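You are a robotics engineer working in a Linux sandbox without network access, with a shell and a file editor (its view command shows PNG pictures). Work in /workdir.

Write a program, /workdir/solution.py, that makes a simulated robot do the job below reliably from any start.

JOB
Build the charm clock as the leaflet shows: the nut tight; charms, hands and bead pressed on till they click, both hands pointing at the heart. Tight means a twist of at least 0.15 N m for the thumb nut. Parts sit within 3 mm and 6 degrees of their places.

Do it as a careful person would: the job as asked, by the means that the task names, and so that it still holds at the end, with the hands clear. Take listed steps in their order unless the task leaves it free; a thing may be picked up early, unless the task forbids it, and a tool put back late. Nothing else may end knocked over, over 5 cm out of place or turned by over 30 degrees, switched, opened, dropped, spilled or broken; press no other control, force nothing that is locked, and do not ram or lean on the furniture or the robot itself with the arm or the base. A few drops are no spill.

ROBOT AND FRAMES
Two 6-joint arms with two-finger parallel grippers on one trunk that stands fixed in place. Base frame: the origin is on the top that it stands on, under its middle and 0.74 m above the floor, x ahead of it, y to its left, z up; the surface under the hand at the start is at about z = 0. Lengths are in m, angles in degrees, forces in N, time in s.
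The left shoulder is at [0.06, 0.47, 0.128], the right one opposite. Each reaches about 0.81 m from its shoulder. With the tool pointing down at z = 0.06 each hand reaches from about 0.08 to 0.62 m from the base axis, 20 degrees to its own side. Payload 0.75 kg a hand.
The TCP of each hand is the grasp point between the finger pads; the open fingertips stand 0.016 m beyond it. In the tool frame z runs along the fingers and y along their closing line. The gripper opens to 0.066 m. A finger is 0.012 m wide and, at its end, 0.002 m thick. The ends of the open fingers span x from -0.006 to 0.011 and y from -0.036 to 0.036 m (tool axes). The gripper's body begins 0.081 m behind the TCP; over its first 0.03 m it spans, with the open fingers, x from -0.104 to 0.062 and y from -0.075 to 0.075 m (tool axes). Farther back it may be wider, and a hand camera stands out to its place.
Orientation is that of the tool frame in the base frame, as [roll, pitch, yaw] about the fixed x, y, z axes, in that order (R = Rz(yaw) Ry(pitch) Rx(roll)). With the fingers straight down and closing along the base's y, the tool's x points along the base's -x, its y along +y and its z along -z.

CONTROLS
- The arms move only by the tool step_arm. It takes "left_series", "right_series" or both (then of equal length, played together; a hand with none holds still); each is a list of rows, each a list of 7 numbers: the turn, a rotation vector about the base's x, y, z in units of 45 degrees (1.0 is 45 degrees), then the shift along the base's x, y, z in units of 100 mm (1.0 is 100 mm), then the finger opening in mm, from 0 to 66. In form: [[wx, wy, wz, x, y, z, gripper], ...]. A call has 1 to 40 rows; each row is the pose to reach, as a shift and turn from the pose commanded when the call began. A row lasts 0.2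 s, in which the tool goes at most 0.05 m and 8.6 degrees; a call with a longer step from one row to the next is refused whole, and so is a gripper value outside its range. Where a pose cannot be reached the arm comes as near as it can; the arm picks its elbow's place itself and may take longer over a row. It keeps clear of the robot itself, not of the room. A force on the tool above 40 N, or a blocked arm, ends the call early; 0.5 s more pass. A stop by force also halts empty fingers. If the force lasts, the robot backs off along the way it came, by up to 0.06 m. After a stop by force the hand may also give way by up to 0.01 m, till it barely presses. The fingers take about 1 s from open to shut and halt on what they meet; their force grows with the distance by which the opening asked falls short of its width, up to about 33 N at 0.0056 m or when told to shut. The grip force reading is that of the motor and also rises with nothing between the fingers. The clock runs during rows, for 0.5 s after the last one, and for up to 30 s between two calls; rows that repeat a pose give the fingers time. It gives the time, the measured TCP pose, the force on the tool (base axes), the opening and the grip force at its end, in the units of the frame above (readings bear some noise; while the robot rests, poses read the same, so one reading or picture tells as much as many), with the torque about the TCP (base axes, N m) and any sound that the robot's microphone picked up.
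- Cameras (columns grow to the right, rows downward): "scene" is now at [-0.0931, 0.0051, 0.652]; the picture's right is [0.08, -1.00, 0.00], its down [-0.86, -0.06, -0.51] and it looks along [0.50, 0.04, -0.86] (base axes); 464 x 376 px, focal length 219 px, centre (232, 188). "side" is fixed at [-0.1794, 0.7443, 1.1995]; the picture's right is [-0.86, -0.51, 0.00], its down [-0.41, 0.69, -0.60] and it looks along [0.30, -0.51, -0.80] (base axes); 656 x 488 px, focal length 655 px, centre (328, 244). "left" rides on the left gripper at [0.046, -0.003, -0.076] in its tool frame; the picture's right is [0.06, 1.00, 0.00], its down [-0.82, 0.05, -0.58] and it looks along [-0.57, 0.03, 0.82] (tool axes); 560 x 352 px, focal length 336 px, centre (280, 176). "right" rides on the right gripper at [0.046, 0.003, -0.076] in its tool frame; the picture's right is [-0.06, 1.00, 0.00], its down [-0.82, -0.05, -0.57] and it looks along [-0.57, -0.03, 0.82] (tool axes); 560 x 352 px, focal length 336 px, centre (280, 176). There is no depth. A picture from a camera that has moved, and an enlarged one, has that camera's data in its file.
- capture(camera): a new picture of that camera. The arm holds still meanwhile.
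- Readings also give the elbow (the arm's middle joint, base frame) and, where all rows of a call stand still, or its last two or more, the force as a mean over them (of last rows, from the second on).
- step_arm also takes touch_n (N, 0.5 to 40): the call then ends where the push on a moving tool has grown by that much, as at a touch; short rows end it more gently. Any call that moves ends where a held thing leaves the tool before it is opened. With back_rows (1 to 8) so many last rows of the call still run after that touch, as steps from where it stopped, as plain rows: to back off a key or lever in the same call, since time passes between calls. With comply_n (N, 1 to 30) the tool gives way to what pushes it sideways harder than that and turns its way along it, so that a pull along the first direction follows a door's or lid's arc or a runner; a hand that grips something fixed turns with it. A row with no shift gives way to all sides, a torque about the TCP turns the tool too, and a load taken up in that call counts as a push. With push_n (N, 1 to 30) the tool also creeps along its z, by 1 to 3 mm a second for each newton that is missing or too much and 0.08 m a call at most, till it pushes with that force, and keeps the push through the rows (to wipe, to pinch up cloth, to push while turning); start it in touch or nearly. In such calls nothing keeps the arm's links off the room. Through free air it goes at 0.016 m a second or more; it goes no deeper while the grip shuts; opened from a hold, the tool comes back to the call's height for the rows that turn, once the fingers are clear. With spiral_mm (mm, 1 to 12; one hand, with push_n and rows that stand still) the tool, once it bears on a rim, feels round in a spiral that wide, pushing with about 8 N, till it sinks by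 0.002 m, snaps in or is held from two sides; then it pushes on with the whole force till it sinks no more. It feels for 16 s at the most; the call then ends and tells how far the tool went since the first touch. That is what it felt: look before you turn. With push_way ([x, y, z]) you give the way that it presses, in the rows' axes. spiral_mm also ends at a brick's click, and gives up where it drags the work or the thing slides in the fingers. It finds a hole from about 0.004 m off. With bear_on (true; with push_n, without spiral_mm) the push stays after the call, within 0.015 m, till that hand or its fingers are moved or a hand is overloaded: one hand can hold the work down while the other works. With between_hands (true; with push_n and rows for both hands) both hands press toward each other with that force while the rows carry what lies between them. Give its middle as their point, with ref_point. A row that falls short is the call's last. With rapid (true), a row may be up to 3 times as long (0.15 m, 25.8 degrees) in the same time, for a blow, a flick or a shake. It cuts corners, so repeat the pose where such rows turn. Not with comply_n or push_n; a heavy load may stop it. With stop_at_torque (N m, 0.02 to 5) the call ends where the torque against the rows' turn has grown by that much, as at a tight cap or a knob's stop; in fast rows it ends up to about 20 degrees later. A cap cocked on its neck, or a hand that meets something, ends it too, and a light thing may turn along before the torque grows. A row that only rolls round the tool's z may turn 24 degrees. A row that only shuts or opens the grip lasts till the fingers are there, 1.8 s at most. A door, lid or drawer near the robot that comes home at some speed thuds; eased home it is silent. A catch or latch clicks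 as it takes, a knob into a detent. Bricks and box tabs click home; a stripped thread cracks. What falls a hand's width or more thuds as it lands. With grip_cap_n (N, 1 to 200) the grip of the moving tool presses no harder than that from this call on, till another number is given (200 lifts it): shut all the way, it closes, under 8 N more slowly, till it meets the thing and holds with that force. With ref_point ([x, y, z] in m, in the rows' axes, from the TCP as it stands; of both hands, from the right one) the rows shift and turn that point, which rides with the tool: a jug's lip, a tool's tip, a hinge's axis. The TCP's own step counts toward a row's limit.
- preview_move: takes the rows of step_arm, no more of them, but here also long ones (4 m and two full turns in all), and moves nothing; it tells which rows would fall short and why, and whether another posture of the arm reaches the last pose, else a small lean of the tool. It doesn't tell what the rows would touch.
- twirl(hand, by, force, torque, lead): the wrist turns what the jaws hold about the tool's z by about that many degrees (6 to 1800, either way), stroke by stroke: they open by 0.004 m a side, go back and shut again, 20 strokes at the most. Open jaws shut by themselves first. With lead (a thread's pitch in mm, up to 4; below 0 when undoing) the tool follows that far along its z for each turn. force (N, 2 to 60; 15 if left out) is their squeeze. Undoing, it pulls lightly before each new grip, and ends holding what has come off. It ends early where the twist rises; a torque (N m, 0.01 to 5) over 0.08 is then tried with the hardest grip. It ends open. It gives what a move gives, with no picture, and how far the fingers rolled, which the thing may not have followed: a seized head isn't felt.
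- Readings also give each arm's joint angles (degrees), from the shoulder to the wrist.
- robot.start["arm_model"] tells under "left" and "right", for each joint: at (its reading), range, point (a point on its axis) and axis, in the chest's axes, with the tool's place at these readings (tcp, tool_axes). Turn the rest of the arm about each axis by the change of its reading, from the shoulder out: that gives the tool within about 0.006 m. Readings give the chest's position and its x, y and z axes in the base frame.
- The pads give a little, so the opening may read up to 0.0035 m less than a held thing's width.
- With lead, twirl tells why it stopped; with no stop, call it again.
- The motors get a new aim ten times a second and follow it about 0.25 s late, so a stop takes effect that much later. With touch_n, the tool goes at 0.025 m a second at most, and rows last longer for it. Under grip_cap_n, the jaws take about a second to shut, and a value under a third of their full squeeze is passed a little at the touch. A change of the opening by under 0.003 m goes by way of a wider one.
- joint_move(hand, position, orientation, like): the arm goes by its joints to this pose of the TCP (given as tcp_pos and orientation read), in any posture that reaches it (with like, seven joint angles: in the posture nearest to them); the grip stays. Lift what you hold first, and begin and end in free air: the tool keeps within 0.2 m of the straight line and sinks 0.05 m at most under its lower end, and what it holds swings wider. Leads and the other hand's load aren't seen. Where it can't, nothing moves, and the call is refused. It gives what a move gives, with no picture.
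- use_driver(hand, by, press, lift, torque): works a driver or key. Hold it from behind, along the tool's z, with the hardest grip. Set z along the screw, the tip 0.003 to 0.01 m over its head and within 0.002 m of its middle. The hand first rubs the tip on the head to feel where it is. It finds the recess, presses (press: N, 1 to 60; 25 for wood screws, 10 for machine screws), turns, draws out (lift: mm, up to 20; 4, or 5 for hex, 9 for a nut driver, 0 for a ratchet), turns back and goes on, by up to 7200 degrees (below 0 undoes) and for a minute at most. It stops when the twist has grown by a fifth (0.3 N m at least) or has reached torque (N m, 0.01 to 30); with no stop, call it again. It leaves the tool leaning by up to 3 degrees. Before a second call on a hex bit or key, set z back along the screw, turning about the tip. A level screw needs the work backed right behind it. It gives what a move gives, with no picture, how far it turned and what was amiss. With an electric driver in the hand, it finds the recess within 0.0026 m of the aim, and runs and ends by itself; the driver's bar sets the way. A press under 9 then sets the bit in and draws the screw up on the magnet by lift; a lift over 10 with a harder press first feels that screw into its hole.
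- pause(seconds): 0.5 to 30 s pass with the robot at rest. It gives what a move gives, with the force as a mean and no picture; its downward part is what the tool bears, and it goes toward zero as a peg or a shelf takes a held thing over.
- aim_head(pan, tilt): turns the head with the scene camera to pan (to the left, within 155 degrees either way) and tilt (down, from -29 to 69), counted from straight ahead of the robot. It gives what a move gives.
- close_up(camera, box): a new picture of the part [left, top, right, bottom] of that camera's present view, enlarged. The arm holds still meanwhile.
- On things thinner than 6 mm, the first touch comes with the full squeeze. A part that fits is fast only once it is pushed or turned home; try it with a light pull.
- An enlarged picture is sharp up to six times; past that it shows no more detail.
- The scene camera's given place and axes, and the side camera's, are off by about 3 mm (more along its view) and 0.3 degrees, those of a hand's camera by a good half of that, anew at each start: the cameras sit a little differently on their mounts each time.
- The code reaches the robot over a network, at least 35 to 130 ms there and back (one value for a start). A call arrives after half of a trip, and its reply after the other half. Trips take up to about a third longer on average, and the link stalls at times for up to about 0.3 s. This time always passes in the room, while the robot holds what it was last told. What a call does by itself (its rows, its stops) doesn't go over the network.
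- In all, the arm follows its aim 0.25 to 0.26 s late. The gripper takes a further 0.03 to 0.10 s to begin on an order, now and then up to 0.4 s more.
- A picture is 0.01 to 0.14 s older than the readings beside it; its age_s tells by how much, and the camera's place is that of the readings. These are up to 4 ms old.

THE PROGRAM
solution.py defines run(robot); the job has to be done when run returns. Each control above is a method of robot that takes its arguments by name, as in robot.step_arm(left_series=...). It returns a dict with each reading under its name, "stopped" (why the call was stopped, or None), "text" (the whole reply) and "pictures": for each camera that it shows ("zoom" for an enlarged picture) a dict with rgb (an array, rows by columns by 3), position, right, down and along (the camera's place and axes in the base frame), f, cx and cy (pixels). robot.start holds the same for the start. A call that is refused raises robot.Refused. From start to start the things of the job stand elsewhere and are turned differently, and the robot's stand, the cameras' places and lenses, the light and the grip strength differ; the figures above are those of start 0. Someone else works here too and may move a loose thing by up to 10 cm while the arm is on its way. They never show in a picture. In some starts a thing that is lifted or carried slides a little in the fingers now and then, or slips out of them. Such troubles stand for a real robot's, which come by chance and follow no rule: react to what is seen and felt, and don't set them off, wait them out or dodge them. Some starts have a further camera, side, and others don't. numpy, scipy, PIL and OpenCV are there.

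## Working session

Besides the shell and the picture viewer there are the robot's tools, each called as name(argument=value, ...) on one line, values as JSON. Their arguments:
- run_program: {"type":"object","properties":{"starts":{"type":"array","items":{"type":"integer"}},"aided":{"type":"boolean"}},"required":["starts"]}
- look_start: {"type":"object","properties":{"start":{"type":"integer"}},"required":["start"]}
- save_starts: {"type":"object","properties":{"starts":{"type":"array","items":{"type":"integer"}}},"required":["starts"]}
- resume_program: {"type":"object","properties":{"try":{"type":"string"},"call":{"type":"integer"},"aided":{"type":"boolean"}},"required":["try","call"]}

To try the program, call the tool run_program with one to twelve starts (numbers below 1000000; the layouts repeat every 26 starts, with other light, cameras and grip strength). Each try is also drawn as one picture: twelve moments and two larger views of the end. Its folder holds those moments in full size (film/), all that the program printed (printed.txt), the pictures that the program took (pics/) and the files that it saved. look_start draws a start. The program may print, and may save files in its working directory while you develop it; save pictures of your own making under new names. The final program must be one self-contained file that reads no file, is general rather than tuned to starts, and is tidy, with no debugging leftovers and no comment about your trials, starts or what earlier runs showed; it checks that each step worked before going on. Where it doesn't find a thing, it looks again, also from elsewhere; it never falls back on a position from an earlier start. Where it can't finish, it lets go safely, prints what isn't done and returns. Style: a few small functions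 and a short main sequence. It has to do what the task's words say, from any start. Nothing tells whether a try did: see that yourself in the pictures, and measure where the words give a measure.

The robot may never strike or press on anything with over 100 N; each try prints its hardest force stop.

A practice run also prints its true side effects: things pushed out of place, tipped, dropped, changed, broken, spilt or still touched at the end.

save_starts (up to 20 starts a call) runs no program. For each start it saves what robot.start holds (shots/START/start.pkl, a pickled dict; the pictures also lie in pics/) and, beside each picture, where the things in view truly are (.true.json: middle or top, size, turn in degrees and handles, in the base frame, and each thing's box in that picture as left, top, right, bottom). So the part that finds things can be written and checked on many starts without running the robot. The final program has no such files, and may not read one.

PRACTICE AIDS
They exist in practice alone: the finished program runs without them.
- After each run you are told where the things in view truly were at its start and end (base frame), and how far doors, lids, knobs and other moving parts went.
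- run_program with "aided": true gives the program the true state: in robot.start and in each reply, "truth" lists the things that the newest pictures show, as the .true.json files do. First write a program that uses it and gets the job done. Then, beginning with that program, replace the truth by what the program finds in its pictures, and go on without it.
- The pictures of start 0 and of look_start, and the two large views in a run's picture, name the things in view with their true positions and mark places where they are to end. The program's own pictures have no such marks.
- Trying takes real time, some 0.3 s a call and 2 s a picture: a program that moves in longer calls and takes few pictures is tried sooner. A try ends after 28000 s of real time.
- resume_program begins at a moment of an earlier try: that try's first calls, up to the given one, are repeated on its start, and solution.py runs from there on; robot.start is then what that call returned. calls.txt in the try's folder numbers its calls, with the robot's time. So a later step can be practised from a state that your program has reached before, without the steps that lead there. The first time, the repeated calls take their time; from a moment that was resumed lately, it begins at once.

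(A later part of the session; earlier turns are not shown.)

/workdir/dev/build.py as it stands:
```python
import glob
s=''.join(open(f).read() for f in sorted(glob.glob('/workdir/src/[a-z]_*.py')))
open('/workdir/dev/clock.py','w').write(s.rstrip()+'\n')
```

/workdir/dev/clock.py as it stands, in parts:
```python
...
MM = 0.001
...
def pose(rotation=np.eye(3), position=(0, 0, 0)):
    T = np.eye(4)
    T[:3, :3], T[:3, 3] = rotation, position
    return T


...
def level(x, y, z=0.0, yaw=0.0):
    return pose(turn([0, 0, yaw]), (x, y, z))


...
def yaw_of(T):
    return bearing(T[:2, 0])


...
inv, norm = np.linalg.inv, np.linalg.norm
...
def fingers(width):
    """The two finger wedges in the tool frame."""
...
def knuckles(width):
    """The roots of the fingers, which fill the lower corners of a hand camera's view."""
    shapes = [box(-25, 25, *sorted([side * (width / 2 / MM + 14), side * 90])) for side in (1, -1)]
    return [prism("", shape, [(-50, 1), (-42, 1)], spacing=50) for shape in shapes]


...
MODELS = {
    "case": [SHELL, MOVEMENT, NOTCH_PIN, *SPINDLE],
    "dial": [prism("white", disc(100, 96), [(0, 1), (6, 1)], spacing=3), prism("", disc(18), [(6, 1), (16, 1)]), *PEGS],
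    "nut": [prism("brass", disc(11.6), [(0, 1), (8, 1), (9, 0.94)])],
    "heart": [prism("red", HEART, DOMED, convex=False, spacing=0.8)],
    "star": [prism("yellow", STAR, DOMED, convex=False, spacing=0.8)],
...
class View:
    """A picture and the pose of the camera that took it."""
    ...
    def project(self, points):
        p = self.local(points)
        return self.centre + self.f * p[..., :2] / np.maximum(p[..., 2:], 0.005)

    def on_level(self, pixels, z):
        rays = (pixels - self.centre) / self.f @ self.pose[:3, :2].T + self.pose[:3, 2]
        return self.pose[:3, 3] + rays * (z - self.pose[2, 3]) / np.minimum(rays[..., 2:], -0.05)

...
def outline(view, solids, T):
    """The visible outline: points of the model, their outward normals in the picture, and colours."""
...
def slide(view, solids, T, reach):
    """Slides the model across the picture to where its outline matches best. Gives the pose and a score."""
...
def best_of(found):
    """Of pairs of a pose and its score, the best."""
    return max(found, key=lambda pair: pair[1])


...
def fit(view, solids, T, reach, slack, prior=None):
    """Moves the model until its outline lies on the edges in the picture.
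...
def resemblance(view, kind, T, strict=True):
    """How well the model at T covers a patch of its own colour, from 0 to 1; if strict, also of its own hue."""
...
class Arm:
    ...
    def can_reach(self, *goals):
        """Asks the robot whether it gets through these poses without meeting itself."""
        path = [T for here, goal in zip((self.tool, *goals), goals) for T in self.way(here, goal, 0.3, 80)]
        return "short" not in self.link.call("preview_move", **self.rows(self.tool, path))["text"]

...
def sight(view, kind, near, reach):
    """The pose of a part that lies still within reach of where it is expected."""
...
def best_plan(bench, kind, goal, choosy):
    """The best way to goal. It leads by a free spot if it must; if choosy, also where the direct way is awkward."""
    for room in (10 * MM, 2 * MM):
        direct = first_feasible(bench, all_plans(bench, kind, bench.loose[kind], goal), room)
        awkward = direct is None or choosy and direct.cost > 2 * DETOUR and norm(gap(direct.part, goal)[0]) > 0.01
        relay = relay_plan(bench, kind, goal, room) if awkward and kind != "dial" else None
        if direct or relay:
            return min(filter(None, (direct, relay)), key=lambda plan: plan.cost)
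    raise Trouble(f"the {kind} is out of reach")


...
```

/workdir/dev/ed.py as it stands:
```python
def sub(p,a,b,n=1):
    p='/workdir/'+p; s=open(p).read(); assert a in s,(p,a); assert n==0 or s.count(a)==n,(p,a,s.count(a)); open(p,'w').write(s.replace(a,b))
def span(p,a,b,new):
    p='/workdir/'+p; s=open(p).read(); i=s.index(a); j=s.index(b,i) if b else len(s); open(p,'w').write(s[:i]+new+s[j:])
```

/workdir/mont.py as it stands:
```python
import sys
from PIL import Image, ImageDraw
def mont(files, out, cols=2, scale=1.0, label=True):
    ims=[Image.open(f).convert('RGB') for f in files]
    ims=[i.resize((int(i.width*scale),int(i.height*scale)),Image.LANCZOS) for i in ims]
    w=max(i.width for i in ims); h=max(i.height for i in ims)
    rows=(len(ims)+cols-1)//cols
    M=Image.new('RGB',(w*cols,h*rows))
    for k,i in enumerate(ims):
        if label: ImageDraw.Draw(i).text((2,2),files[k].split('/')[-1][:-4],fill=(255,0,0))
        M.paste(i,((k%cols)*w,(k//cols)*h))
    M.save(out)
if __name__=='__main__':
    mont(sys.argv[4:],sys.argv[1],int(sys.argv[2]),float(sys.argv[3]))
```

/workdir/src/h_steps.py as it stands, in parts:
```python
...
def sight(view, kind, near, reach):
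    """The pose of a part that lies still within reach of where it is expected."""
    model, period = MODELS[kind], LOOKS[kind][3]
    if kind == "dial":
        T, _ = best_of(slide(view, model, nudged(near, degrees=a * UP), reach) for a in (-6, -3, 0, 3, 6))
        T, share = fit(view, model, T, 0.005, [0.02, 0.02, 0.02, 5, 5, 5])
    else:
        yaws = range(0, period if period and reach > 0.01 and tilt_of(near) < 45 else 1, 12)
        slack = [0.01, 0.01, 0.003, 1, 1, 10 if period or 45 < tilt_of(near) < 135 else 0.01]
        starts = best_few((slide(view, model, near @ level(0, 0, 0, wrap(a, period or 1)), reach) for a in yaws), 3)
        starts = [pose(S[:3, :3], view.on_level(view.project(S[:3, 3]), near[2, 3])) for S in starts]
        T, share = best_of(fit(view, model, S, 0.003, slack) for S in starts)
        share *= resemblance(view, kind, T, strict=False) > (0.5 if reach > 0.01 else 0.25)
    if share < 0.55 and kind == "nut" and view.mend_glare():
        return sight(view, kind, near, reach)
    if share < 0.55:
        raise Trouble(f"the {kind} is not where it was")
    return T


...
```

```bash
cd /workdir; cat > dev/sight_t.py <<'E'
import sys,glob,re,json,cv2,numpy as np
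sys.path.insert(0,'/workdir/dev')
from clock import *
def load(f):
    d=json.load(open(f[:-4]+'.json')); d['rgb']=cv2.imread(f)[...,::-1].copy()
    return View({k:(np.array(v) if isinstance(v,list) else v) for k,v in d.items()})
MOUNT={'left':pose(Rotation.from_matrix(np.array([[0.06,1,0],[-0.82,0.05,-0.58],[-0.57,0.03,0.82]]).T).as_matrix(),[0.046,-0.003,-0.076]),
 'right':pose(Rotation.from_matrix(np.array([[-0.06,1,0],[-0.82,-0.05,-0.57],[-0.57,-0.03,0.82]]).T).as_matrix(),[0.046,0.003,-0.076])}
def prep(f,w=0.03):
    v=load(f); tool=v.pose@inv(MOUNT['left' if 'left' in f else 'right'])
    v.blockers=[(s,tool) for s in knuckles(w)]
    T=slide(v,fingers(w),tool,0.005)[0]; tool,sh=fit(v,fingers(w),T,0.003,[0.004,0.004,0.004,1,1,1],tool)
    v.blockers=[(s,tool) for s in knuckles(w)+fingers(w)]; v.mask=None
    return v
if __name__=='__main__':
  for n,px in ((1006,(314,100)),(1017,(308,90)),(1028,(315,87)),(1012,(252,62))):
    v=prep(f'/workdir/runs/066_start1058/pics/{n}_left.png'); kind='minute hand'; model=MODELS[kind]
    c=v.on_level(np.array(px,float),0.008); near=level(c[0]+0.004,c[1]-0.003,0,0)
    S=[(a,*slide(v,model,near@level(0,0,0,a),0.025)) for a in range(0,360,12)]
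    S.sort(key=lambda s:-s[2]); print(n)
    for a,T,sc in S[:14]:
        T=pose(T[:3,:3],v.on_level(v.project(T[:3,3]),0.))
        F,sh=fit(v,model,T,0.003,[0.01,0.01,0.003,1,1,10])
        print(f'  a{a} slide {sc:.2f} n{len(outline(v,model,T)[0])} -> yaw {yaw_of(F):.0f} share {sh:.2f} res {resemblance(v,kind,F,False):.2f} n{len(outline(v,model,F)[0])}')
E
python3 dev/sight_t.py
```

```text
1006
  a72 slide 0.97 n180 -> yaw 71 share 0.84 res 0.93 n181
  a144 slide 0.86 n62 -> yaw 145 share 0.80 res 0.77 n64
  a156 slide 0.82 n66 -> yaw 157 share 0.81 res 0.77 n64
  a132 slide 0.82 n63 -> yaw 133 share 0.81 res 0.77 n63
  a120 slide 0.67 n70 -> yaw 111 share 0.42 res 0.62 n118
  a276 slide 0.56 n114 -> yaw -78 share 0.38 res 0.40 n110
  a264 slide 0.55 n113 -> yaw -92 share 0.40 res 0.40 n110
  a288 slide 0.55 n115 -> yaw -69 share 0.41 res 0.40 n111
  a60 slide 0.54 n176 -> yaw 71 share 0.85 res 0.89 n181
  a252 slide 0.54 n119 -> yaw -102 share 0.40 res 0.39 n113
  a300 slide 0.52 n121 -> yaw -58 share 0.38 res 0.38 n118
  a240 slide 0.51 n129 -> yaw -118 share 0.37 res 0.35 n123
  a168 slide 0.47 n132 -> yaw 168 share 0.41 res 0.49 n130
  a312 slide 0.47 n132 -> yaw -49 share 0.36 res 0.36 n125
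1017
  a72 slide 0.87 n192 -> yaw 69 share 0.84 res 0.94 n192
  a144 slide 0.82 n79 -> yaw 143 share 0.81 res 0.80 n73
  a132 slide 0.82 n79 -> yaw 122 share 0.77 res 0.77 n75
  a120 slide 0.68 n77 -> yaw 111 share 0.55 res 0.68 n100
  a276 slide 0.66 n106 -> yaw -91 share 0.53 res 0.50 n108
  a288 slide 0.65 n109 -> yaw -76 share 0.51 res 0.51 n107
  a264 slide 0.65 n113 -> yaw -92 share 0.50 res 0.50 n105
  a252 slide 0.64 n116 -> yaw -104 share 0.51 res 0.49 n108
  a300 slide 0.62 n115 -> yaw -56 share 0.47 res 0.46 n116
  a240 slide 0.61 n122 -> yaw -118 share 0.50 res 0.45 n115
  a60 slide 0.60 n187 -> yaw 70 share 0.83 res 0.91 n191
  a312 slide 0.57 n127 -> yaw -47 share 0.44 res 0.43 n124
  a228 slide 0.55 n134 -> yaw -134 share 0.45 res 0.40 n130
  a24 slide 0.54 n120 -> yaw 22 share 0.46 res 0.50 n116
1028
  a72 slide 0.93 n194 -> yaw 70 share 0.83 res 0.91 n191
  a132 slide 0.84 n78 -> yaw 120 share 0.81 res 0.78 n75
  a120 slide 0.78 n77 -> yaw 119 share 0.81 res 0.78 n75
  a144 slide 0.77 n80 -> yaw 145 share 0.75 res 0.76 n79
  a276 slide 0.68 n108 -> yaw -84 share 0.55 res 0.51 n102
  a264 slide 0.68 n108 -> yaw -89 share 0.54 res 0.52 n103
  a252 slide 0.66 n111 -> yaw -99 share 0.52 res 0.50 n104
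  a288 slide 0.66 n108 -> yaw -75 share 0.53 res 0.52 n104
  a240 slide 0.62 n117 -> yaw -119 share 0.51 res 0.47 n112
  a300 slide 0.61 n114 -> yaw -58 share 0.48 res 0.47 n111
  a312 slide 0.57 n119 -> yaw -54 share 0.49 res 0.46 n113
  a228 slide 0.56 n128 -> yaw -137 share 0.40 res 0.39 n126
  a60 slide 0.53 n188 -> yaw 69 share 0.79 res 0.85 n190
  a24 slide 0.53 n124 -> yaw 24 share 0.42 res 0.49 n119
1012
  a72 slide 0.95 n198 -> yaw 69 share 0.89 res 0.90 n198
  a300 slide 0.69 n95 -> yaw -52 share 0.64 res 0.68 n97
  a288 slide 0.69 n104 -> yaw -63 share 0.65 res 0.69 n94
  a312 slide 0.64 n102 -> yaw -42 share 0.52 res 0.59 n122
  a60 slide 0.62 n198 -> yaw 69 share 0.89 res 0.90 n198
  a180 slide 0.59 n102 -> yaw -178 share 0.61 res 0.62 n96
  a192 slide 0.57 n104 -> yaw -168 share 0.62 res 0.60 n99
  a168 slide 0.56 n100 -> yaw 165 share 0.64 res 0.62 n94
  a48 slide 0.55 n158 -> yaw 69 share 0.89 res 0.90 n198
  a156 slide 0.54 n100 -> yaw 149 share 0.62 res 0.63 n96
  a144 slide 0.52 n103 -> yaw 141 share 0.59 res 0.61 n98
  a204 slide 0.51 n110 -> yaw -155 share 0.59 res 0.56 n103
  a132 slide 0.51 n109 -> yaw 133 share 0.59 res 0.59 n101
  a276 slide 0.50 n150 -> yaw -79 share 0.50 res 0.54 n123
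```

```bash
cd /workdir; python3 - <<'E'
import sys; sys.path.insert(0,'dev')
from ed import sub
sub('src/h_steps.py','''        T, share = best_of(fit(view, model, S, 0.003, slack) for S in starts)
        share *= resemblance(view, kind, T, strict=False) > (0.5 if reach > 0.01 else 0.25)
''','''        overlap = functools.partial(resemblance, view, kind, strict=False)
        T, share = max((fit(view, model, S, 0.003, slack) for S in starts), key=lambda f: f[1] * overlap(f[0]))
        share *= overlap(T) > (0.5 if reach > 0.01 else 0.25)
''')
import itertools,glob
for d in sorted(glob.glob('runs/0[456]*_start*')):
    s=int(d.split('start')[-1])
    try: L=[l.split() for l in open(d+'/calls.txt')]
    except: continue
    out=[len(list(g)) for k,g in itertools.groupby(L,key=lambda l:l[3] if len(l)>3 else '') if k=='preview_move']
    big=[n for n in out if n>15]
    if big or (s%26 in (19,1,2) and len(L)>600): print(d,'layout',s%26,big)
E
cd runs/066_start1059/pics;  python3 /workdir/mont.py /workdir/m3.png 3 0.8 895_zoom.png 899_right.png 903_right.png 1020_right.png 1025_right.png 1029_right.png
```

```text
runs/046_start261 layout 1 [83]
runs/046_start267 layout 7 [38]
runs/046_start273 layout 13 [30]
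runs/046_start279 layout 19 [114, 108]
runs/046_start284 layout 24 [18]
runs/048_start314 layout 2 [39, 24]
runs/048_start317 layout 5 [74]
runs/048_start318 layout 6 [69]
runs/048_start320 layout 8 [23]
runs/048_start334 layout 22 [19]
runs/049_start318 layout 6 [90]
runs/050_start320 layout 8 [23]
runs/051_start320 layout 8 [24]
runs/052_start320 layout 8 [23]
runs/053_start320 layout 8 [23]
runs/053_start334 layout 22 [31]
runs/055_start1001 layout 13 [32]
runs/055_start1004 layout 16 [16]
runs/057_start1001 layout 13 [32]
runs/057_start1007 layout 19 [138, 33]
runs/057_start1010 layout 22 [86, 23]
runs/059_start1015 layout 1 [83, 77]
runs/059_start1016 layout 2 [39, 94]
runs/059_start1019 layout 5 [70]
runs/059_start1020 layout 6 [76]
runs/059_start1021 layout 7 [91]
runs/059_start1022 layout 8 [24]
runs/059_start1023 layout 9 [24]
runs/059_start1025 layout 11 [18]
runs/060_start1026 layout 12 [17]
runs/060_start1027 layout 13 [43, 33, 43]
runs/060_start1030 layout 16 [16]
runs/060_start1033 layout 19 [83]
runs/060_start1036 layout 22 [17]
runs/063_start1015 layout 1 [82, 76]
runs/063_start1022 layout 8 [24]
runs/063_start1027 layout 13 [31]
runs/063_start1030 layout 16 [17]
runs/064_start1015 layout 1 [84, 77]
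runs/064_start1019 layout 5 [150]
runs/064_start1022 layout 8 [23]
runs/064_start1030 layout 16 [17]
runs/065_start1038 layout 24 [16]
runs/065_start1041 layout 1 [34, 118]
runs/065_start1042 layout 2 [35, 36]
runs/065_start1045 layout 5 [64]
runs/065_start1046 layout 6 [71]
runs/065_start1047 layout 7 [35]
runs/065_start1048 layout 8 [22]
runs/066_start1053 layout 13 [29]
runs/066_start1058 layout 18 [26]
runs/066_start1059 layout 19 [234, 113]
```

View /workdir/m3.png

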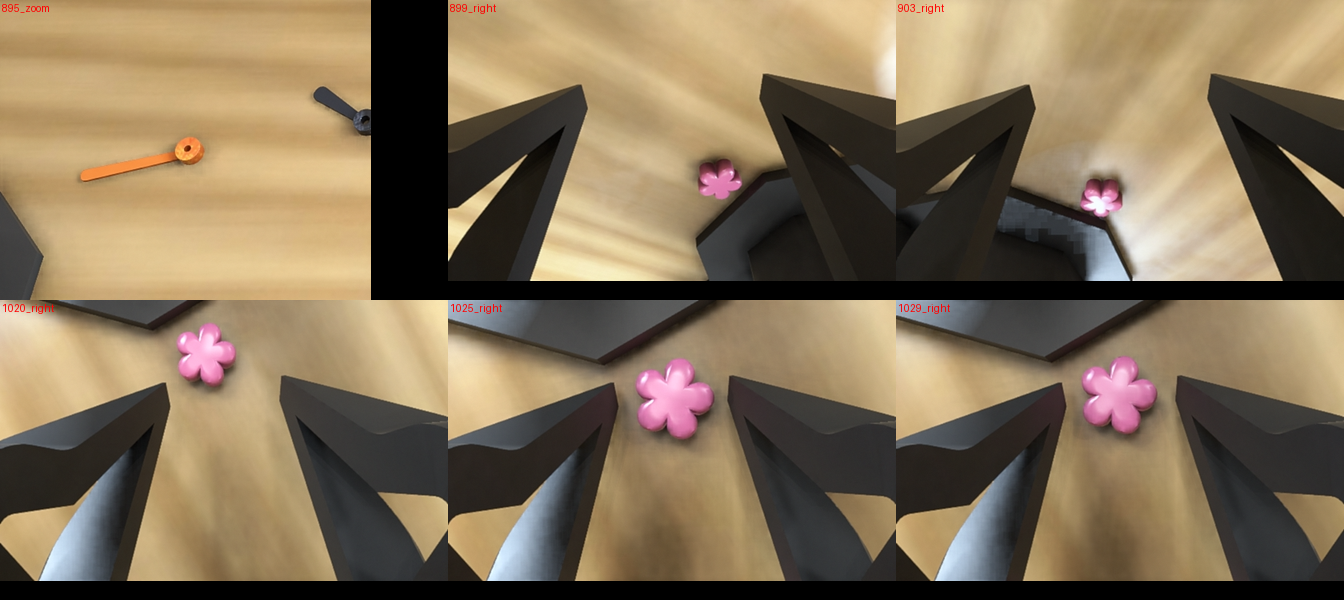

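```bash
cd /workdir; python3 - <<'E'
import sys; sys.path.insert(0,'dev')
from ed import sub
sub('src/h_steps.py','''    for room in (10 * MM, 2 * MM):''','''    for room in (10 * MM, 2 * MM, -2.5 * MM):''')
E
python3 dev/build.py && python3 dev/lint.py; cat >> dev/sight_t.py <<'E'
    T=sight(v,kind,near,0.025); print('  SIGHT yaw',round(yaw_of(T)))
E
python3 dev/sight_t.py | grep SIGHT; cp dev/clock.py solution.py; cp dev/clock.py solution_067.py; diff solution_065.py solution.py
```

```text
0 long lines []
triple blanks 0
  SIGHT yaw 71
  SIGHT yaw 69
  SIGHT yaw 70
  SIGHT yaw 69
1232,1233c1232,1234
<         T, share = best_of(fit(view, model, S, 0.003, slack) for S in starts)
<         share *= resemblance(view, kind, T, strict=False) > (0.5 if reach > 0.01 else 0.25)
---
>         overlap = functools.partial(resemblance, view, kind, strict=False)
>         T, share = max((fit(view, model, S, 0.003, slack) for S in starts), key=lambda f: f[1] * overlap(f[0]))
>         share *= overlap(T) > (0.5 if reach > 0.01 else 0.25)
1414c1415
<     for room in (10 * MM, 2 * MM):
---
>     for room in (10 * MM, 2 * MM, -2.5 * MM):
```

run_program(starts=[1062,1063,1064,1065,1066,1067,1068,1069,1070,1071,1084,1085])

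```text
start 1062: the program ran to its end; ended at 686 s after 755 calls; force stops 0; side effects: none; picture: runs/067_start1062/film.png
truly, at the start (base frame, m): clock case middle [0.321, -0.059, 0.037], turned -86.0 degrees; clock dial middle [0.29, 0.363, 0.01], turned -134.0 degrees; thumb nut middle [0.361, 0.208, 0.005], turned -42.0 degrees; flower charm middle [0.137, -0.149, 0.006], turned 39.0 degrees; star charm middle [0.163, -0.205, 0.006], turned 100.0 degrees; flower charm middle [0.201, -0.351, 0.006], turned 144.0 degrees; heart charm middle [0.27, -0.438, 0.006], turned 122.0 degrees; flower charm middle [0.337, -0.249, 0.006], turned -92.0 degrees; flower charm middle [0.373, -0.313, 0.006], turned -49.0 degrees; star charm middle [0.226, -0.276, 0.006], turned 30.0 degrees; flower charm middle [0.144, -0.362, 0.006], turned 31.0 degrees; flower charm middle [0.386, -0.215, 0.006], turned -113.0 degrees; star charm middle [0.441, -0.282, 0.006], turned 96.0 degrees; flower charm middle [0.452, -0.419, 0.006], turned -160.0 degrees; flower charm middle [0.419, -0.472, 0.006], turned 20.0 degrees; hour hand middle [0.151, 0.058, 0.005], turned 21.0 degrees
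truly, at the end (base frame, m): clock case middle [0.319, -0.064, 0.037], turned -79.0 degrees; clock dial middle [0.319, -0.063, 0.032], turned -80.0 degrees; thumb nut middle [0.319, -0.064, 0.044], turned -73.0 degrees; flower charm middle [0.25, -0.037, 0.036], turned 64.0 degrees; star charm middle [0.307, 0.011, 0.036], turned 63.0 degrees; flower charm middle [0.261, -0.11, 0.036], turned 136.0 degrees; heart charm middle [0.392, -0.051, 0.036], turned -80.0 degrees; flower charm middle [0.366, -0.121, 0.036], turned -80.0 degrees; flower charm middle [0.389, -0.089, 0.036], turned -7.0 degrees; star charm middle [0.246, -0.074, 0.036], turned 64.0 degrees; flower charm middle [0.272, -0.006, 0.036], turned -8.0 degrees; flower charm middle [0.293, -0.133, 0.036], turned -81.0 degrees; star charm middle [0.33, -0.135, 0.036], turned 135.0 degrees; flower charm middle [0.344, 0.005, 0.036], turned -80.0 degrees; flower charm middle [0.376, -0.015, 0.036], turned 64.0 degrees; hour hand middle [0.338, -0.061, 0.055], turned -81.0 degrees
nut: the nut slipped out
pink flower at 8: the pink flower slipped out
The clock is built.

start 1063: the program ran to its end; ended at 710 s after 761 calls; force stops 0; side effects: none; picture: runs/067_start1063/film.png
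truly, at the start (base frame, m): clock case middle [0.406, -0.024, 0.037], turned -93.0 degrees; clock dial middle [0.182, 0.261, 0.014], turned 59.0 degrees; thumb nut middle [0.553, 0.163, 0.005], turned 0.0 degrees; flower charm middle [0.264, -0.132, 0.006], turned -145.0 degrees; star charm middle [0.263, -0.245, 0.006], turned 27.0 degrees; flower charm middle [0.171, -0.345, 0.006], turned -89.0 degrees; heart charm middle [0.252, -0.358, 0.006], turned 137.0 degrees; flower charm middle [0.37, -0.201, 0.006], turned -122.0 degrees; flower charm middle [0.378, -0.274, 0.006], turned 116.0 degrees; star charm middle [0.309, -0.35, 0.006], turned 26.0 degrees; flower charm middle [0.457, -0.453, 0.006], turned 67.0 degrees; flower charm middle [0.439, -0.193, 0.006], turned -123.0 degrees; star charm middle [0.482, -0.284, 0.006], turned 64.0 degrees; flower charm middle [0.499, -0.344, 0.006], turned 89.0 degrees; flower charm middle [0.396, -0.419, 0.006], turned -31.0 degrees; hour hand middle [0.322, 0.19, 0.005], turned 36.0 degrees
truly, at the end (base frame, m): clock case middle [0.393, -0.046, 0.037], turned -85.0 degrees; clock dial middle [0.392, -0.046, 0.032], turned -85.0 degrees; thumb nut middle [0.393, -0.046, 0.044], turned -37.0 degrees; flower charm middle [0.36, -0.114, 0.036], turned -158.0 degrees; star charm middle [0.319, -0.052, 0.036], turned 59.0 degrees; flower charm middle [0.435, -0.108, 0.036], turned -85.0 degrees; heart charm middle [0.466, -0.04, 0.036], turned -85.0 degrees; flower charm middle [0.35, 0.013, 0.036], turned -85.0 degrees; flower charm middle [0.459, -0.077, 0.036], turned 131.0 degrees; star charm middle [0.399, -0.119, 0.036], turned 59.0 degrees; flower charm middle [0.331, -0.088, 0.036], turned 132.0 degrees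; flower charm middle [0.423, 0.02, 0.036], turned -156.0 degrees; star charm middle [0.385, 0.028, 0.036], turned 131.0 degrees; flower charm middle [0.325, -0.014, 0.036], turned 131.0 degrees; flower charm middle [0.454, -0.004, 0.036], turned -13.0 degrees; hour hand middle [0.412, -0.044, 0.055], turned -85.0 degrees
star at 3: the star is not where it was
The clock is built.

start 1064: the program ran to its end; ended at 792 s after 798 calls; force stops 0; side effects: none; picture: runs/067_start1064/film.png
truly, at the start (base frame, m): clock case middle [0.31, 0.071, 0.037], turned 88.0 degrees; clock dial middle [0.325, 0.422, 0.018], turned -59.0 degrees; thumb nut middle [0.467, 0.003, 0.005], turned -49.0 degrees; flower charm middle [0.133, -0.073, 0.006], turned 54.0 degrees; star charm middle [0.071, -0.064, 0.006], turned -14.0 degrees; flower charm middle [0.189, -0.229, 0.006], turned 7.0 degrees; heart charm middle [0.211, -0.41, 0.006], turned -17.0 degrees; flower charm middle [0.246, -0.112, 0.006], turned -78.0 degrees; flower charm middle [0.355, -0.217, 0.006], turned -30.0 degrees; star charm middle [0.412, -0.156, 0.006], turned -1.0 degrees; flower charm middle [0.32, -0.285, 0.006], turned 162.0 degrees; flower charm middle [0.271, -0.172, 0.006], turned 172.0 degrees; star charm middle [0.238, -0.237, 0.006], turned 179.0 degrees; flower charm middle [0.457, -0.276, 0.006], turned -175.0 degrees; flower charm middle [0.33, -0.394, 0.006], turned 157.0 degrees; hour hand middle [0.108, 0.184, 0.005], turned -4.0 degrees
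truly, at the end (base frame, m): clock case middle [0.295, 0.093, 0.037], turned 92.0 degrees; clock dial middle [0.295, 0.094, 0.032], turned 91.0 degrees; thumb nut middle [0.295, 0.093, 0.044], turned -63.0 degrees; flower charm middle [0.23, 0.13, 0.036], turned 91.0 degrees; star charm middle [0.295, 0.168, 0.036], turned 19.0 degrees; flower charm middle [0.358, 0.133, 0.036], turned 91.0 degrees; heart charm middle [0.221, 0.092, 0.036], turned 91.0 degrees; flower charm middle [0.257, 0.157, 0.036], turned 19.0 degrees; flower charm middle [0.26, 0.029, 0.036], turned 19.0 degrees; star charm middle [0.37, 0.095, 0.036], turned 19.0 degrees; flower charm middle [0.332, 0.03, 0.036], turned 163.0 degrees; flower charm middle [0.33, 0.158, 0.036], turned -125.0 degrees; star charm middle [0.295, 0.02, 0.036], turned 163.0 degrees; flower charm middle [0.359, 0.057, 0.036], turned -125.0 degrees; flower charm middle [0.231, 0.055, 0.036], turned -125.0 degrees; hour hand middle [0.276, 0.093, 0.055], turned 91.0 degrees
dial: the dial is not where it was
star at 3: the star at 3 popped off again
pink flower at 2: the pink flower at 2 popped off again
The clock is built.

start 1065: the program ran to its end; ended at 736 s after 762 calls; force stops 0; side effects: none; picture: runs/067_start1065/film.png
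truly, at the start (base frame, m): clock case middle [0.34, -0.023, 0.037], turned -83.0 degrees; clock dial middle [0.211, 0.275, 0.013], turned -172.0 degrees; thumb nut middle [0.34, 0.121, 0.005], turned 110.0 degrees; flower charm middle [0.183, -0.129, 0.006], turned 24.0 degrees; star charm middle [0.276, -0.193, 0.006], turned 130.0 degrees; flower charm middle [0.166, -0.329, 0.006], turned -60.0 degrees; heart charm middle [0.331, -0.416, 0.006], turned -152.0 degrees; flower charm middle [0.333, -0.168, 0.006], turned -73.0 degrees; flower charm middle [0.279, -0.25, 0.006], turned -11.0 degrees; star charm middle [0.37, -0.312, 0.006], turned -13.0 degrees; flower charm middle [0.252, -0.309, 0.006], turned 56.0 degrees; flower charm middle [0.351, -0.219, 0.006], turned -14.0 degrees; star charm middle [0.436, -0.238, 0.006], turned -22.0 degrees; flower charm middle [0.32, -0.337, 0.006], turned -102.0 degrees; flower charm middle [0.476, -0.431, 0.006], turned -138.0 degrees; minute hand middle [0.321, 0.292, 0.004], turned 0.0 degrees
truly, at the end (base frame, m): clock case middle [0.332, -0.033, 0.037], turned -84.0 degrees; clock dial middle [0.332, -0.033, 0.032], turned -84.0 degrees; thumb nut middle [0.332, -0.033, 0.044], turned 94.0 degrees; flower charm middle [0.362, 0.036, 0.036], turned 61.0 degrees; star charm middle [0.34, -0.105, 0.036], turned 133.0 degrees; flower charm middle [0.289, 0.027, 0.036], turned -11.0 degrees; heart charm middle [0.406, -0.025, 0.036], turned -83.0 degrees; flower charm middle [0.392, 0.01, 0.036], turned -83.0 degrees; flower charm middle [0.303, -0.101, 0.036], turned -15.0 degrees; star charm middle [0.326, 0.041, 0.036], turned -11.0 degrees; flower charm middle [0.377, -0.092, 0.036], turned 62.0 degrees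; flower charm middle [0.265, -0.003, 0.036], turned -12.0 degrees; star charm middle [0.26, -0.041, 0.036], turned -12.0 degrees; flower charm middle [0.4, -0.063, 0.036], turned -84.0 degrees; flower charm middle [0.273, -0.077, 0.036], turned -83.0 degrees; hour hand middle [0.351, -0.031, 0.055], turned -83.0 degrees
star at 6: the star is not where it was
blue flower at 10: the blue flower at 10 popped off again
The clock is built.

start 1066: the program ran to its end; ended at 637 s after 732 calls; force stops 0; side effects: none; picture: runs/067_start1066/film.png
truly, at the start (base frame, m): clock case middle [0.332, 0.007, 0.037], turned -88.0 degrees; clock dial middle [0.425, 0.399, 0.008], turned 109.0 degrees; thumb nut middle [0.11, 0.134, 0.005], turned 129.0 degrees; flower charm middle [0.274, -0.132, 0.006], turned -30.0 degrees; star charm middle [0.235, -0.249, 0.006], turned 113.0 degrees; flower charm middle [0.163, -0.308, 0.006], turned -154.0 degrees; heart charm middle [0.282, -0.312, 0.006], turned -57.0 degrees; flower charm middle [0.284, -0.189, 0.006], turned -45.0 degrees; flower charm middle [0.288, -0.255, 0.006], turned -20.0 degrees; star charm middle [0.364, -0.326, 0.006], turned 6.0 degrees; flower charm middle [0.29, -0.405, 0.006], turned 88.0 degrees; flower charm middle [0.344, -0.188, 0.006], turned -57.0 degrees; star charm middle [0.449, -0.269, 0.006], turned -176.0 degrees; flower charm middle [0.461, -0.342, 0.006], turned -176.0 degrees; flower charm middle [0.525, -0.309, 0.006], turned 111.0 degrees; hour hand middle [0.168, 0.091, 0.005], turned 10.0 degrees
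truly, at the end (base frame, m): clock case middle [0.326, 0.01, 0.037], turned -84.0 degrees; clock dial middle [0.325, 0.01, 0.032], turned -84.0 degrees; thumb nut middle [0.326, 0.01, 0.044], turned 131.0 degrees; flower charm middle [0.296, -0.057, 0.036], turned -12.0 degrees; star charm middle [0.251, 0.004, 0.036], turned 132.0 degrees; flower charm middle [0.368, -0.05, 0.036], turned -156.0 degrees; heart charm middle [0.399, 0.018, 0.036], turned -84.0 degrees; flower charm middle [0.283, 0.07, 0.036], turned -12.0 degrees; flower charm middle [0.394, -0.02, 0.036], turned -12.0 degrees; star charm middle [0.319, 0.085, 0.036], turned 61.0 degrees; flower charm middle [0.265, -0.032, 0.036], turned 132.0 degrees; flower charm middle [0.259, 0.041, 0.036], turned -12.0 degrees; star charm middle [0.331, -0.064, 0.036], turned -156.0 degrees; flower charm middle [0.355, 0.077, 0.036], turned -155.0 degrees; flower charm middle [0.385, 0.054, 0.036], turned 132.0 degrees; hour hand middle [0.344, 0.011, 0.055], turned -85.0 degrees
star at 3: the star is not where it was
The clock is built.

start 1067: the program ran to its end; ended at 967 s after 1132 calls; force stops 0; side effects: none; picture: runs/067_start1067/film.png
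truly, at the start (base frame, m): clock case middle [0.281, 0.036, 0.037], turned -165.0 degrees; clock dial middle [0.271, 0.45, 0.016], turned 83.0 degrees; thumb nut middle [0.43, 0.196, 0.005], turned -86.0 degrees; flower charm middle [0.111, -0.054, 0.006], turned -2.0 degrees; star charm middle [0.025, -0.099, 0.006], turned 94.0 degrees; flower charm middle [0.102, -0.197, 0.006], turned 143.0 degrees; heart charm middle [0.038, -0.345, 0.006], turned -75.0 degrees; flower charm middle [0.14, -0.131, 0.006], turned -173.0 degrees; flower charm middle [0.223, -0.24, 0.006], turned -90.0 degrees; star charm middle [0.376, -0.193, 0.006], turned -11.0 degrees; flower charm middle [0.208, -0.368, 0.006], turned -98.0 degrees; flower charm middle [0.26, -0.142, 0.006], turned 0.0 degrees; star charm middle [0.285, -0.189, 0.006], turned 7.0 degrees; flower charm middle [0.281, -0.262, 0.006], turned -6.0 degrees; flower charm middle [0.374, -0.313, 0.006], turned -98.0 degrees; hour hand middle [0.15, 0.278, 0.005], turned -19.0 degrees
truly, at the end (base frame, m): clock case middle [0.251, 0.051, 0.037], turned -171.0 degrees; clock dial middle [0.251, 0.052, 0.032], turned -172.0 degrees; thumb nut middle [0.251, 0.051, 0.044], turned -130.0 degrees; flower charm middle [0.224, -0.017, 0.036], turned -28.0 degrees; star charm middle [0.178, 0.04, 0.036], turned -100.0 degrees; flower charm middle [0.205, 0.111, 0.036], turned 117.0 degrees; heart charm middle [0.261, -0.022, 0.036], turned -172.0 degrees; flower charm middle [0.192, 0.006, 0.036], turned -171.0 degrees; flower charm middle [0.182, 0.079, 0.036], turned -173.0 degrees; star charm middle [0.326, 0.061, 0.036], turned -28.0 degrees; flower charm middle [0.297, -0.008, 0.036], turned -99.0 degrees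; flower charm middle [0.279, 0.121, 0.036], turned 45.0 degrees; star charm middle [0.242, 0.126, 0.036], turned 44.0 degrees; flower charm middle [0.32, 0.025, 0.036], turned 45.0 degrees; flower charm middle [0.31, 0.097, 0.036], turned -26.0 degrees; hour hand middle [0.254, 0.032, 0.055], turned -172.0 degrees
star at 3: the star slipped out
blue flower at 4: the blue flower slipped out
blue flower at 4: the blue flower at 4 did not click
pink flower at 5: the pink flower has turned between the fingers
The clock is built.

start 1068: the program ran to its end; ended at 590 s after 704 calls; force stops 0; side effects: none; picture: runs/067_start1068/film.png
truly, at the start (base frame, m): clock case middle [0.343, -0.039, 0.037], turned -89.0 degrees; clock dial middle [0.265, 0.302, 0.016], turned 104.0 degrees; thumb nut middle [0.245, -0.267, 0.005], turned 166.0 degrees; flower charm middle [0.059, -0.177, 0.006], turned 87.0 degrees; star charm middle [0.108, -0.229, 0.006], turned 79.0 degrees; flower charm middle [0.062, -0.339, 0.006], turned 81.0 degrees; heart charm middle [0.337, -0.508, 0.006], turned -179.0 degrees; flower charm middle [0.291, -0.218, 0.006], turned -70.0 degrees; flower charm middle [0.309, -0.314, 0.006], turned -21.0 degrees; star charm middle [0.232, -0.33, 0.006], turned -67.0 degrees; flower charm middle [0.196, -0.414, 0.006], turned -62.0 degrees; flower charm middle [0.381, -0.219, 0.006], turned 20.0 degrees; star charm middle [0.222, -0.184, 0.006], turned 118.0 degrees; flower charm middle [0.383, -0.381, 0.006], turned -141.0 degrees; flower charm middle [0.38, -0.462, 0.006], turned -85.0 degrees; hour hand middle [0.172, 0.076, 0.005], turned 16.0 degrees
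truly, at the end (base frame, m): clock case middle [0.341, -0.048, 0.037], turned -76.0 degrees; clock dial middle [0.341, -0.048, 0.032], turned -77.0 degrees; thumb nut middle [0.341, -0.048, 0.044], turned 168.0 degrees; flower charm middle [0.32, -0.118, 0.036], turned 68.0 degrees; star charm middle [0.359, -0.118, 0.036], turned 68.0 degrees; flower charm middle [0.394, 0.004, 0.036], turned 140.0 degrees; heart charm middle [0.413, -0.031, 0.036], turned -76.0 degrees; flower charm middle [0.392, -0.102, 0.036], turned -76.0 degrees; flower charm middle [0.413, -0.069, 0.036], turned -4.0 degrees; star charm middle [0.324, 0.023, 0.036], turned -77.0 degrees; flower charm middle [0.289, 0.007, 0.036], turned 140.0 degrees; flower charm middle [0.362, 0.024, 0.036], turned 68.0 degrees; star charm middle [0.268, -0.064, 0.036], turned 140.0 degrees; flower charm middle [0.27, -0.027, 0.036], turned -76.0 degrees; flower charm middle [0.288, -0.099, 0.036], turned -4.0 degrees; hour hand middle [0.359, -0.044, 0.055], turned -76.0 degrees
The clock is built.

start 1069: the program ran to its end; ended at 658 s after 724 calls; force stops 0; side effects: none; picture: runs/067_start1069/film.png
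truly, at the start (base frame, m): clock case middle [0.205, -0.023, 0.037], turned -88.0 degrees; clock dial middle [0.343, 0.289, 0.02], turned 6.0 degrees; thumb nut middle [0.111, 0.172, 0.005], turned -151.0 degrees; flower charm middle [0.178, -0.199, 0.006], turned -17.0 degrees; star charm middle [0.18, -0.258, 0.006], turned -157.0 degrees; flower charm middle [0.099, -0.242, 0.006], turned 112.0 degrees; heart charm middle [0.172, -0.396, 0.006], turned 118.0 degrees; flower charm middle [0.255, -0.183, 0.006], turned 55.0 degrees; flower charm middle [0.261, -0.25, 0.006], turned -23.0 degrees; star charm middle [0.235, -0.31, 0.006], turned 84.0 degrees; flower charm middle [0.254, -0.367, 0.006], turned -180.0 degrees; flower charm middle [0.398, -0.172, 0.006], turned 125.0 degrees; star charm middle [0.316, -0.249, 0.006], turned 166.0 degrees; flower charm middle [0.396, -0.307, 0.006], turned -155.0 degrees; flower charm middle [0.299, -0.331, 0.006], turned -85.0 degrees; hour hand middle [0.17, 0.193, 0.005], turned -8.0 degrees
truly, at the end (base frame, m): clock case middle [0.202, -0.021, 0.037], turned -80.0 degrees; clock dial middle [0.202, -0.021, 0.032], turned -80.0 degrees; thumb nut middle [0.202, -0.021, 0.044], turned -165.0 degrees; flower charm middle [0.177, -0.091, 0.036], turned -9.0 degrees; star charm middle [0.213, -0.095, 0.036], turned -153.0 degrees; flower charm middle [0.154, 0.037, 0.036], turned 136.0 degrees; heart charm middle [0.275, -0.009, 0.036], turned -80.0 degrees; flower charm middle [0.25, -0.077, 0.036], turned 64.0 degrees; flower charm middle [0.272, -0.047, 0.036], turned -7.0 degrees; star charm middle [0.189, 0.053, 0.036], turned 136.0 degrees; flower charm middle [0.144, -0.069, 0.036], turned -152.0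 degrees; flower charm middle [0.132, 0.005, 0.036], turned 135.0 degrees; star charm middle [0.128, -0.034, 0.036], turned -153.0 degrees; flower charm middle [0.228, 0.047, 0.036], turned -80.0 degrees; flower charm middle [0.259, 0.025, 0.036], turned -81.0 degrees; hour hand middle [0.22, -0.019, 0.055], turned -81.0 degrees
star at 6: the star at 6 popped off again
The clock is built.

start 1070: the program ran to its end; ended at 638 s after 691 calls; force stops 0; side effects: none; picture: runs/067_start1070/film.png
truly, at the start (base frame, m): clock case middle [0.336, 0.018, 0.037], turned -86.0 degrees; clock dial middle [0.49, 0.285, 0.024], turned 132.0 degrees; thumb nut middle [0.254, 0.157, 0.005], turned 71.0 degrees; flower charm middle [0.12, -0.207, 0.006], turned -135.0 degrees; star charm middle [0.253, -0.252, 0.006], turned 109.0 degrees; flower charm middle [0.179, -0.219, 0.006], turned 24.0 degrees; heart charm middle [0.282, -0.337, 0.006], turned 82.0 degrees; flower charm middle [0.425, -0.235, 0.006], turned -71.0 degrees; flower charm middle [0.215, -0.132, 0.006], turned -53.0 degrees; star charm middle [0.42, -0.363, 0.006], turned -65.0 degrees; flower charm middle [0.314, -0.415, 0.006], turned 157.0 degrees; flower charm middle [0.494, -0.158, 0.006], turned 8.0 degrees; star charm middle [0.303, -0.159, 0.006], turned 2.0 degrees; flower charm middle [0.363, -0.255, 0.006], turned 46.0 degrees; flower charm middle [0.482, -0.379, 0.006], turned 34.0 degrees; hour hand middle [0.273, 0.223, 0.005], turned 32.0 degrees
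truly, at the end (base frame, m): clock case middle [0.326, 0.023, 0.037], turned -73.0 degrees; clock dial middle [0.325, 0.024, 0.032], turned -73.0 degrees; thumb nut middle [0.326, 0.023, 0.044], turned 52.0 degrees; flower charm middle [0.309, -0.049, 0.036], turned -144.0 degrees; star charm middle [0.254, 0.002, 0.036], turned 144.0 degrees; flower charm middle [0.272, 0.074, 0.036], turned 0.0 degrees; heart charm middle [0.396, 0.046, 0.036], turned -73.0 degrees; flower charm middle [0.376, 0.077, 0.036], turned -72.0 degrees; flower charm middle [0.253, 0.039, 0.036], turned -72.0 degrees; star charm middle [0.304, 0.096, 0.036], turned 72.0 degrees; flower charm middle [0.275, -0.031, 0.036], turned -145.0 degrees; flower charm middle [0.342, 0.097, 0.036], turned 72.0 degrees; star charm middle [0.349, -0.047, 0.036], turned 0.0 degrees; flower charm middle [0.398, 0.008, 0.036], turned 72.0 degrees; flower charm middle [0.38, -0.026, 0.036], turned 72.0 degrees; hour hand middle [0.344, 0.029, 0.055], turned -72.0 degrees
star at 6: the star is not where it was
bead: the bead slipped out
The clock is built.

start 1071: the program ran to its end; ended at 635 s after 774 calls; force stops 0; side effects: none; picture: runs/067_start1071/film.png
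truly, at the start (base frame, m): clock case middle [0.339, -0.013, 0.037], turned -91.0 degrees; clock dial middle [0.291, 0.347, 0.017], turned 84.0 degrees; thumb nut middle [0.177, 0.126, 0.005], turned -35.0 degrees; flower charm middle [0.27, -0.159, 0.006], turned -154.0 degrees; star charm middle [0.113, -0.16, 0.006], turned 12.0 degrees; flower charm middle [0.209, -0.247, 0.006], turned -119.0 degrees; heart charm middle [0.174, -0.427, 0.006], turned -174.0 degrees; flower charm middle [0.362, -0.192, 0.006], turned -136.0 degrees; flower charm middle [0.279, -0.262, 0.006], turned -65.0 degrees; star charm middle [0.331, -0.35, 0.006], turned -29.0 degrees; flower charm middle [0.276, -0.382, 0.006], turned 45.0 degrees; flower charm middle [0.436, -0.2, 0.006], turned 99.0 degrees; star charm middle [0.432, -0.259, 0.006], turned 168.0 degrees; flower charm middle [0.389, -0.338, 0.006], turned 51.0 degrees; flower charm middle [0.326, -0.46, 0.006], turned 131.0 degrees; hour hand middle [0.225, 0.252, 0.005], turned -30.0 degrees
truly, at the end (base frame, m): clock case middle [0.336, -0.024, 0.037], turned -89.0 degrees; clock dial middle [0.335, -0.024, 0.032], turned -89.0 degrees; thumb nut middle [0.336, -0.024, 0.044], turned -20.0 degrees; flower charm middle [0.27, -0.159, 0.006], turned -154.0 degrees; star charm middle [0.113, -0.16, 0.006], turned 12.0 degrees; flower charm middle [0.209, -0.247, 0.006], turned -119.0 degrees; heart charm middle [0.174, -0.427, 0.006], turned -174.0 degrees; flower charm middle [0.362, -0.192, 0.006], turned -136.0 degrees; flower charm middle [0.279, -0.262, 0.006], turned -65.0 degrees; star charm middle [0.331, -0.35, 0.006], turned -29.0 degrees; flower charm middle [0.276, -0.382, 0.006], turned 45.0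 degrees; flower charm middle [0.436, -0.2, 0.006], turned 99.0 degrees; star charm middle [0.432, -0.259, 0.006], turned 168.0 degrees; flower charm middle [0.389, -0.338, 0.006], turned 51.0 degrees; flower charm middle [0.326, -0.46, 0.006], turned 131.0 degrees; hour hand middle [0.224, 0.252, 0.005], turned -29.0 degrees
dial: the dial is not where it was
heart at 12: no loose heart was found
heart at 12: no loose heart was found
heart at 12: no loose heart was found
heart at 12: no loose heart was found
heart at 12: no loose heart was found
heart at 12: no loose heart was found
heart at 12: no loose heart was found
heart at 12: no loose heart was found
heart at 12: no loose heart was found
heart at 12: no loose heart was found
Not done: heart at 12, star at 3, star at 6, star at 9, blue flower at 1, blue flower at 4, blue flower at 7, blue flower at 10, pink flower at 2, pink flower at 5, pink flower at 8, pink flower at 11, hour hand, minute hand, bead

start 1084: the program ran to its end; ended at 763 s after 785 calls; force stops 0; side effects: none; picture: runs/067_start1084/film.png
truly, at the start (base frame, m): clock case middle [0.183, 0.202, 0.037], turned -154.0 degrees; clock dial middle [0.297, 0.591, 0.016], turned -169.0 degrees; thumb nut middle [0.43, 0.29, 0.005], turned 151.0 degrees; flower charm middle [0.197, 0.006, 0.006], turned -127.0 degrees; star charm middle [0.226, -0.049, 0.006], turned -87.0 degrees; flower charm middle [0.116, -0.078, 0.006], turned -53.0 degrees; heart charm middle [0.26, -0.18, 0.006], turned 26.0 degrees; flower charm middle [0.455, 0.1, 0.006], turned 16.0 degrees; flower charm middle [0.328, -0.008, 0.006], turned -49.0 degrees; star charm middle [0.272, 0.015, 0.006], turned 8.0 degrees; flower charm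 middle [0.337, -0.142, 0.006], turned 12.0 degrees; flower charm middle [0.389, 0.108, 0.006], turned 143.0 degrees; star charm middle [0.423, -0.071, 0.006], turned 73.0 degrees; flower charm middle [0.5, -0.142, 0.006], turned 159.0 degrees; flower charm middle [0.574, -0.227, 0.006], turned -163.0 degrees; hour hand middle [0.379, 0.297, 0.005], turned -16.0 degrees
truly, at the end (base frame, m): clock case middle [0.165, 0.246, 0.037], turned -149.0 degrees; clock dial middle [0.165, 0.247, 0.032], turned -149.0 degrees; thumb nut middle [0.165, 0.246, 0.044], turned 117.0 degrees; flower charm middle [0.09, 0.245, 0.036], turned -149.0 degrees; star charm middle [0.127, 0.309, 0.036], turned -76.0 degrees; flower charm middle [0.101, 0.282, 0.036], turned -77.0 degrees; heart charm middle [0.203, 0.183, 0.036], turned -149.0 degrees; flower charm middle [0.13, 0.182, 0.036], turned -5.0 degrees; flower charm middle [0.165, 0.32, 0.036], turned -5.0 degrees; star charm middle [0.103, 0.208, 0.036], turned -5.0 degrees; flower charm middle [0.201, 0.312, 0.036], turned 68.0 degrees; flower charm middle [0.165, 0.173, 0.036], turned 139.0 degrees; star charm middle [0.229, 0.286, 0.036], turned 68.0 degrees; flower charm middle [0.238, 0.247, 0.036], turned -148.0 degrees; flower charm middle [0.23, 0.21, 0.036], turned -76.0 degrees; hour hand middle [0.175, 0.229, 0.055], turned -149.0 degrees
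star at 3: the star is not where it was
star at 9: the star at 9 popped off again
The clock is built.

start 1085: the program ran to its end; ended at 636 s after 770 calls; force stops 0; side effects: none; picture: runs/067_start1085/film.png
truly, at the start (base frame, m): clock case middle [0.268, 0.018, 0.037], turned -91.0 degrees; clock dial middle [0.349, 0.412, 0.016], turned -168.0 degrees; thumb nut middle [0.273, 0.15, 0.005], turned -176.0 degrees; flower charm middle [0.117, 0.005, 0.006], turned 66.0 degrees; star charm middle [0.157, -0.139, 0.006], turned 103.0 degrees; flower charm middle [0.105, -0.26, 0.006], turned -151.0 degrees; heart charm middle [0.051, -0.285, 0.006], turned -48.0 degrees; flower charm middle [0.228, -0.124, 0.006], turned 88.0 degrees; flower charm middle [0.229, -0.186, 0.006], turned -33.0 degrees; star charm middle [0.373, -0.255, 0.006], turned 43.0 degrees; flower charm middle [0.086, -0.344, 0.006], turned -63.0 degrees; flower charm middle [0.305, -0.165, 0.006], turned 72.0 degrees; star charm middle [0.388, -0.129, 0.006], turned 144.0 degrees; flower charm middle [0.293, -0.266, 0.006], turned -161.0 degrees; flower charm middle [0.342, -0.357, 0.006], turned -175.0 degrees; hour hand middle [0.2, 0.194, 0.005], turned -32.0 degrees
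truly, at the end (base frame, m): clock case middle [0.258, 0.027, 0.037], turned -90.0 degrees; clock dial middle [0.257, 0.027, 0.032], turned -90.0 degrees; thumb nut middle [0.258, 0.027, 0.044], turned 178.0 degrees; flower charm middle [0.221, -0.037, 0.036], turned 54.0 degrees; star charm middle [0.182, 0.028, 0.036], turned 126.0 degrees; flower charm middle [0.293, -0.038, 0.036], turned -162.0 degrees; heart charm middle [0.331, 0.027, 0.036], turned -90.0 degrees; flower charm middle [0.193, -0.009, 0.036], turned 126.0 degrees; flower charm middle [0.194, 0.064, 0.036], turned -18.0 degrees; star charm middle [0.258, -0.046, 0.036], turned 54.0 degrees; flower charm middle [0.322, 0.063, 0.036], turned -18.0 degrees; flower charm middle [0.295, 0.092, 0.036], turned 54.0 degrees; star charm middle [0.256, 0.1, 0.036], turned -161.0 degrees; flower charm middle [0.32, -0.011, 0.036], turned -162.0 degrees; flower charm middle [0.22, 0.09, 0.036], turned -90.0 degrees; hour hand middle [0.277, 0.027, 0.055], turned -90.0 degrees
star at 9: the star is not where it was
The clock is built.
```

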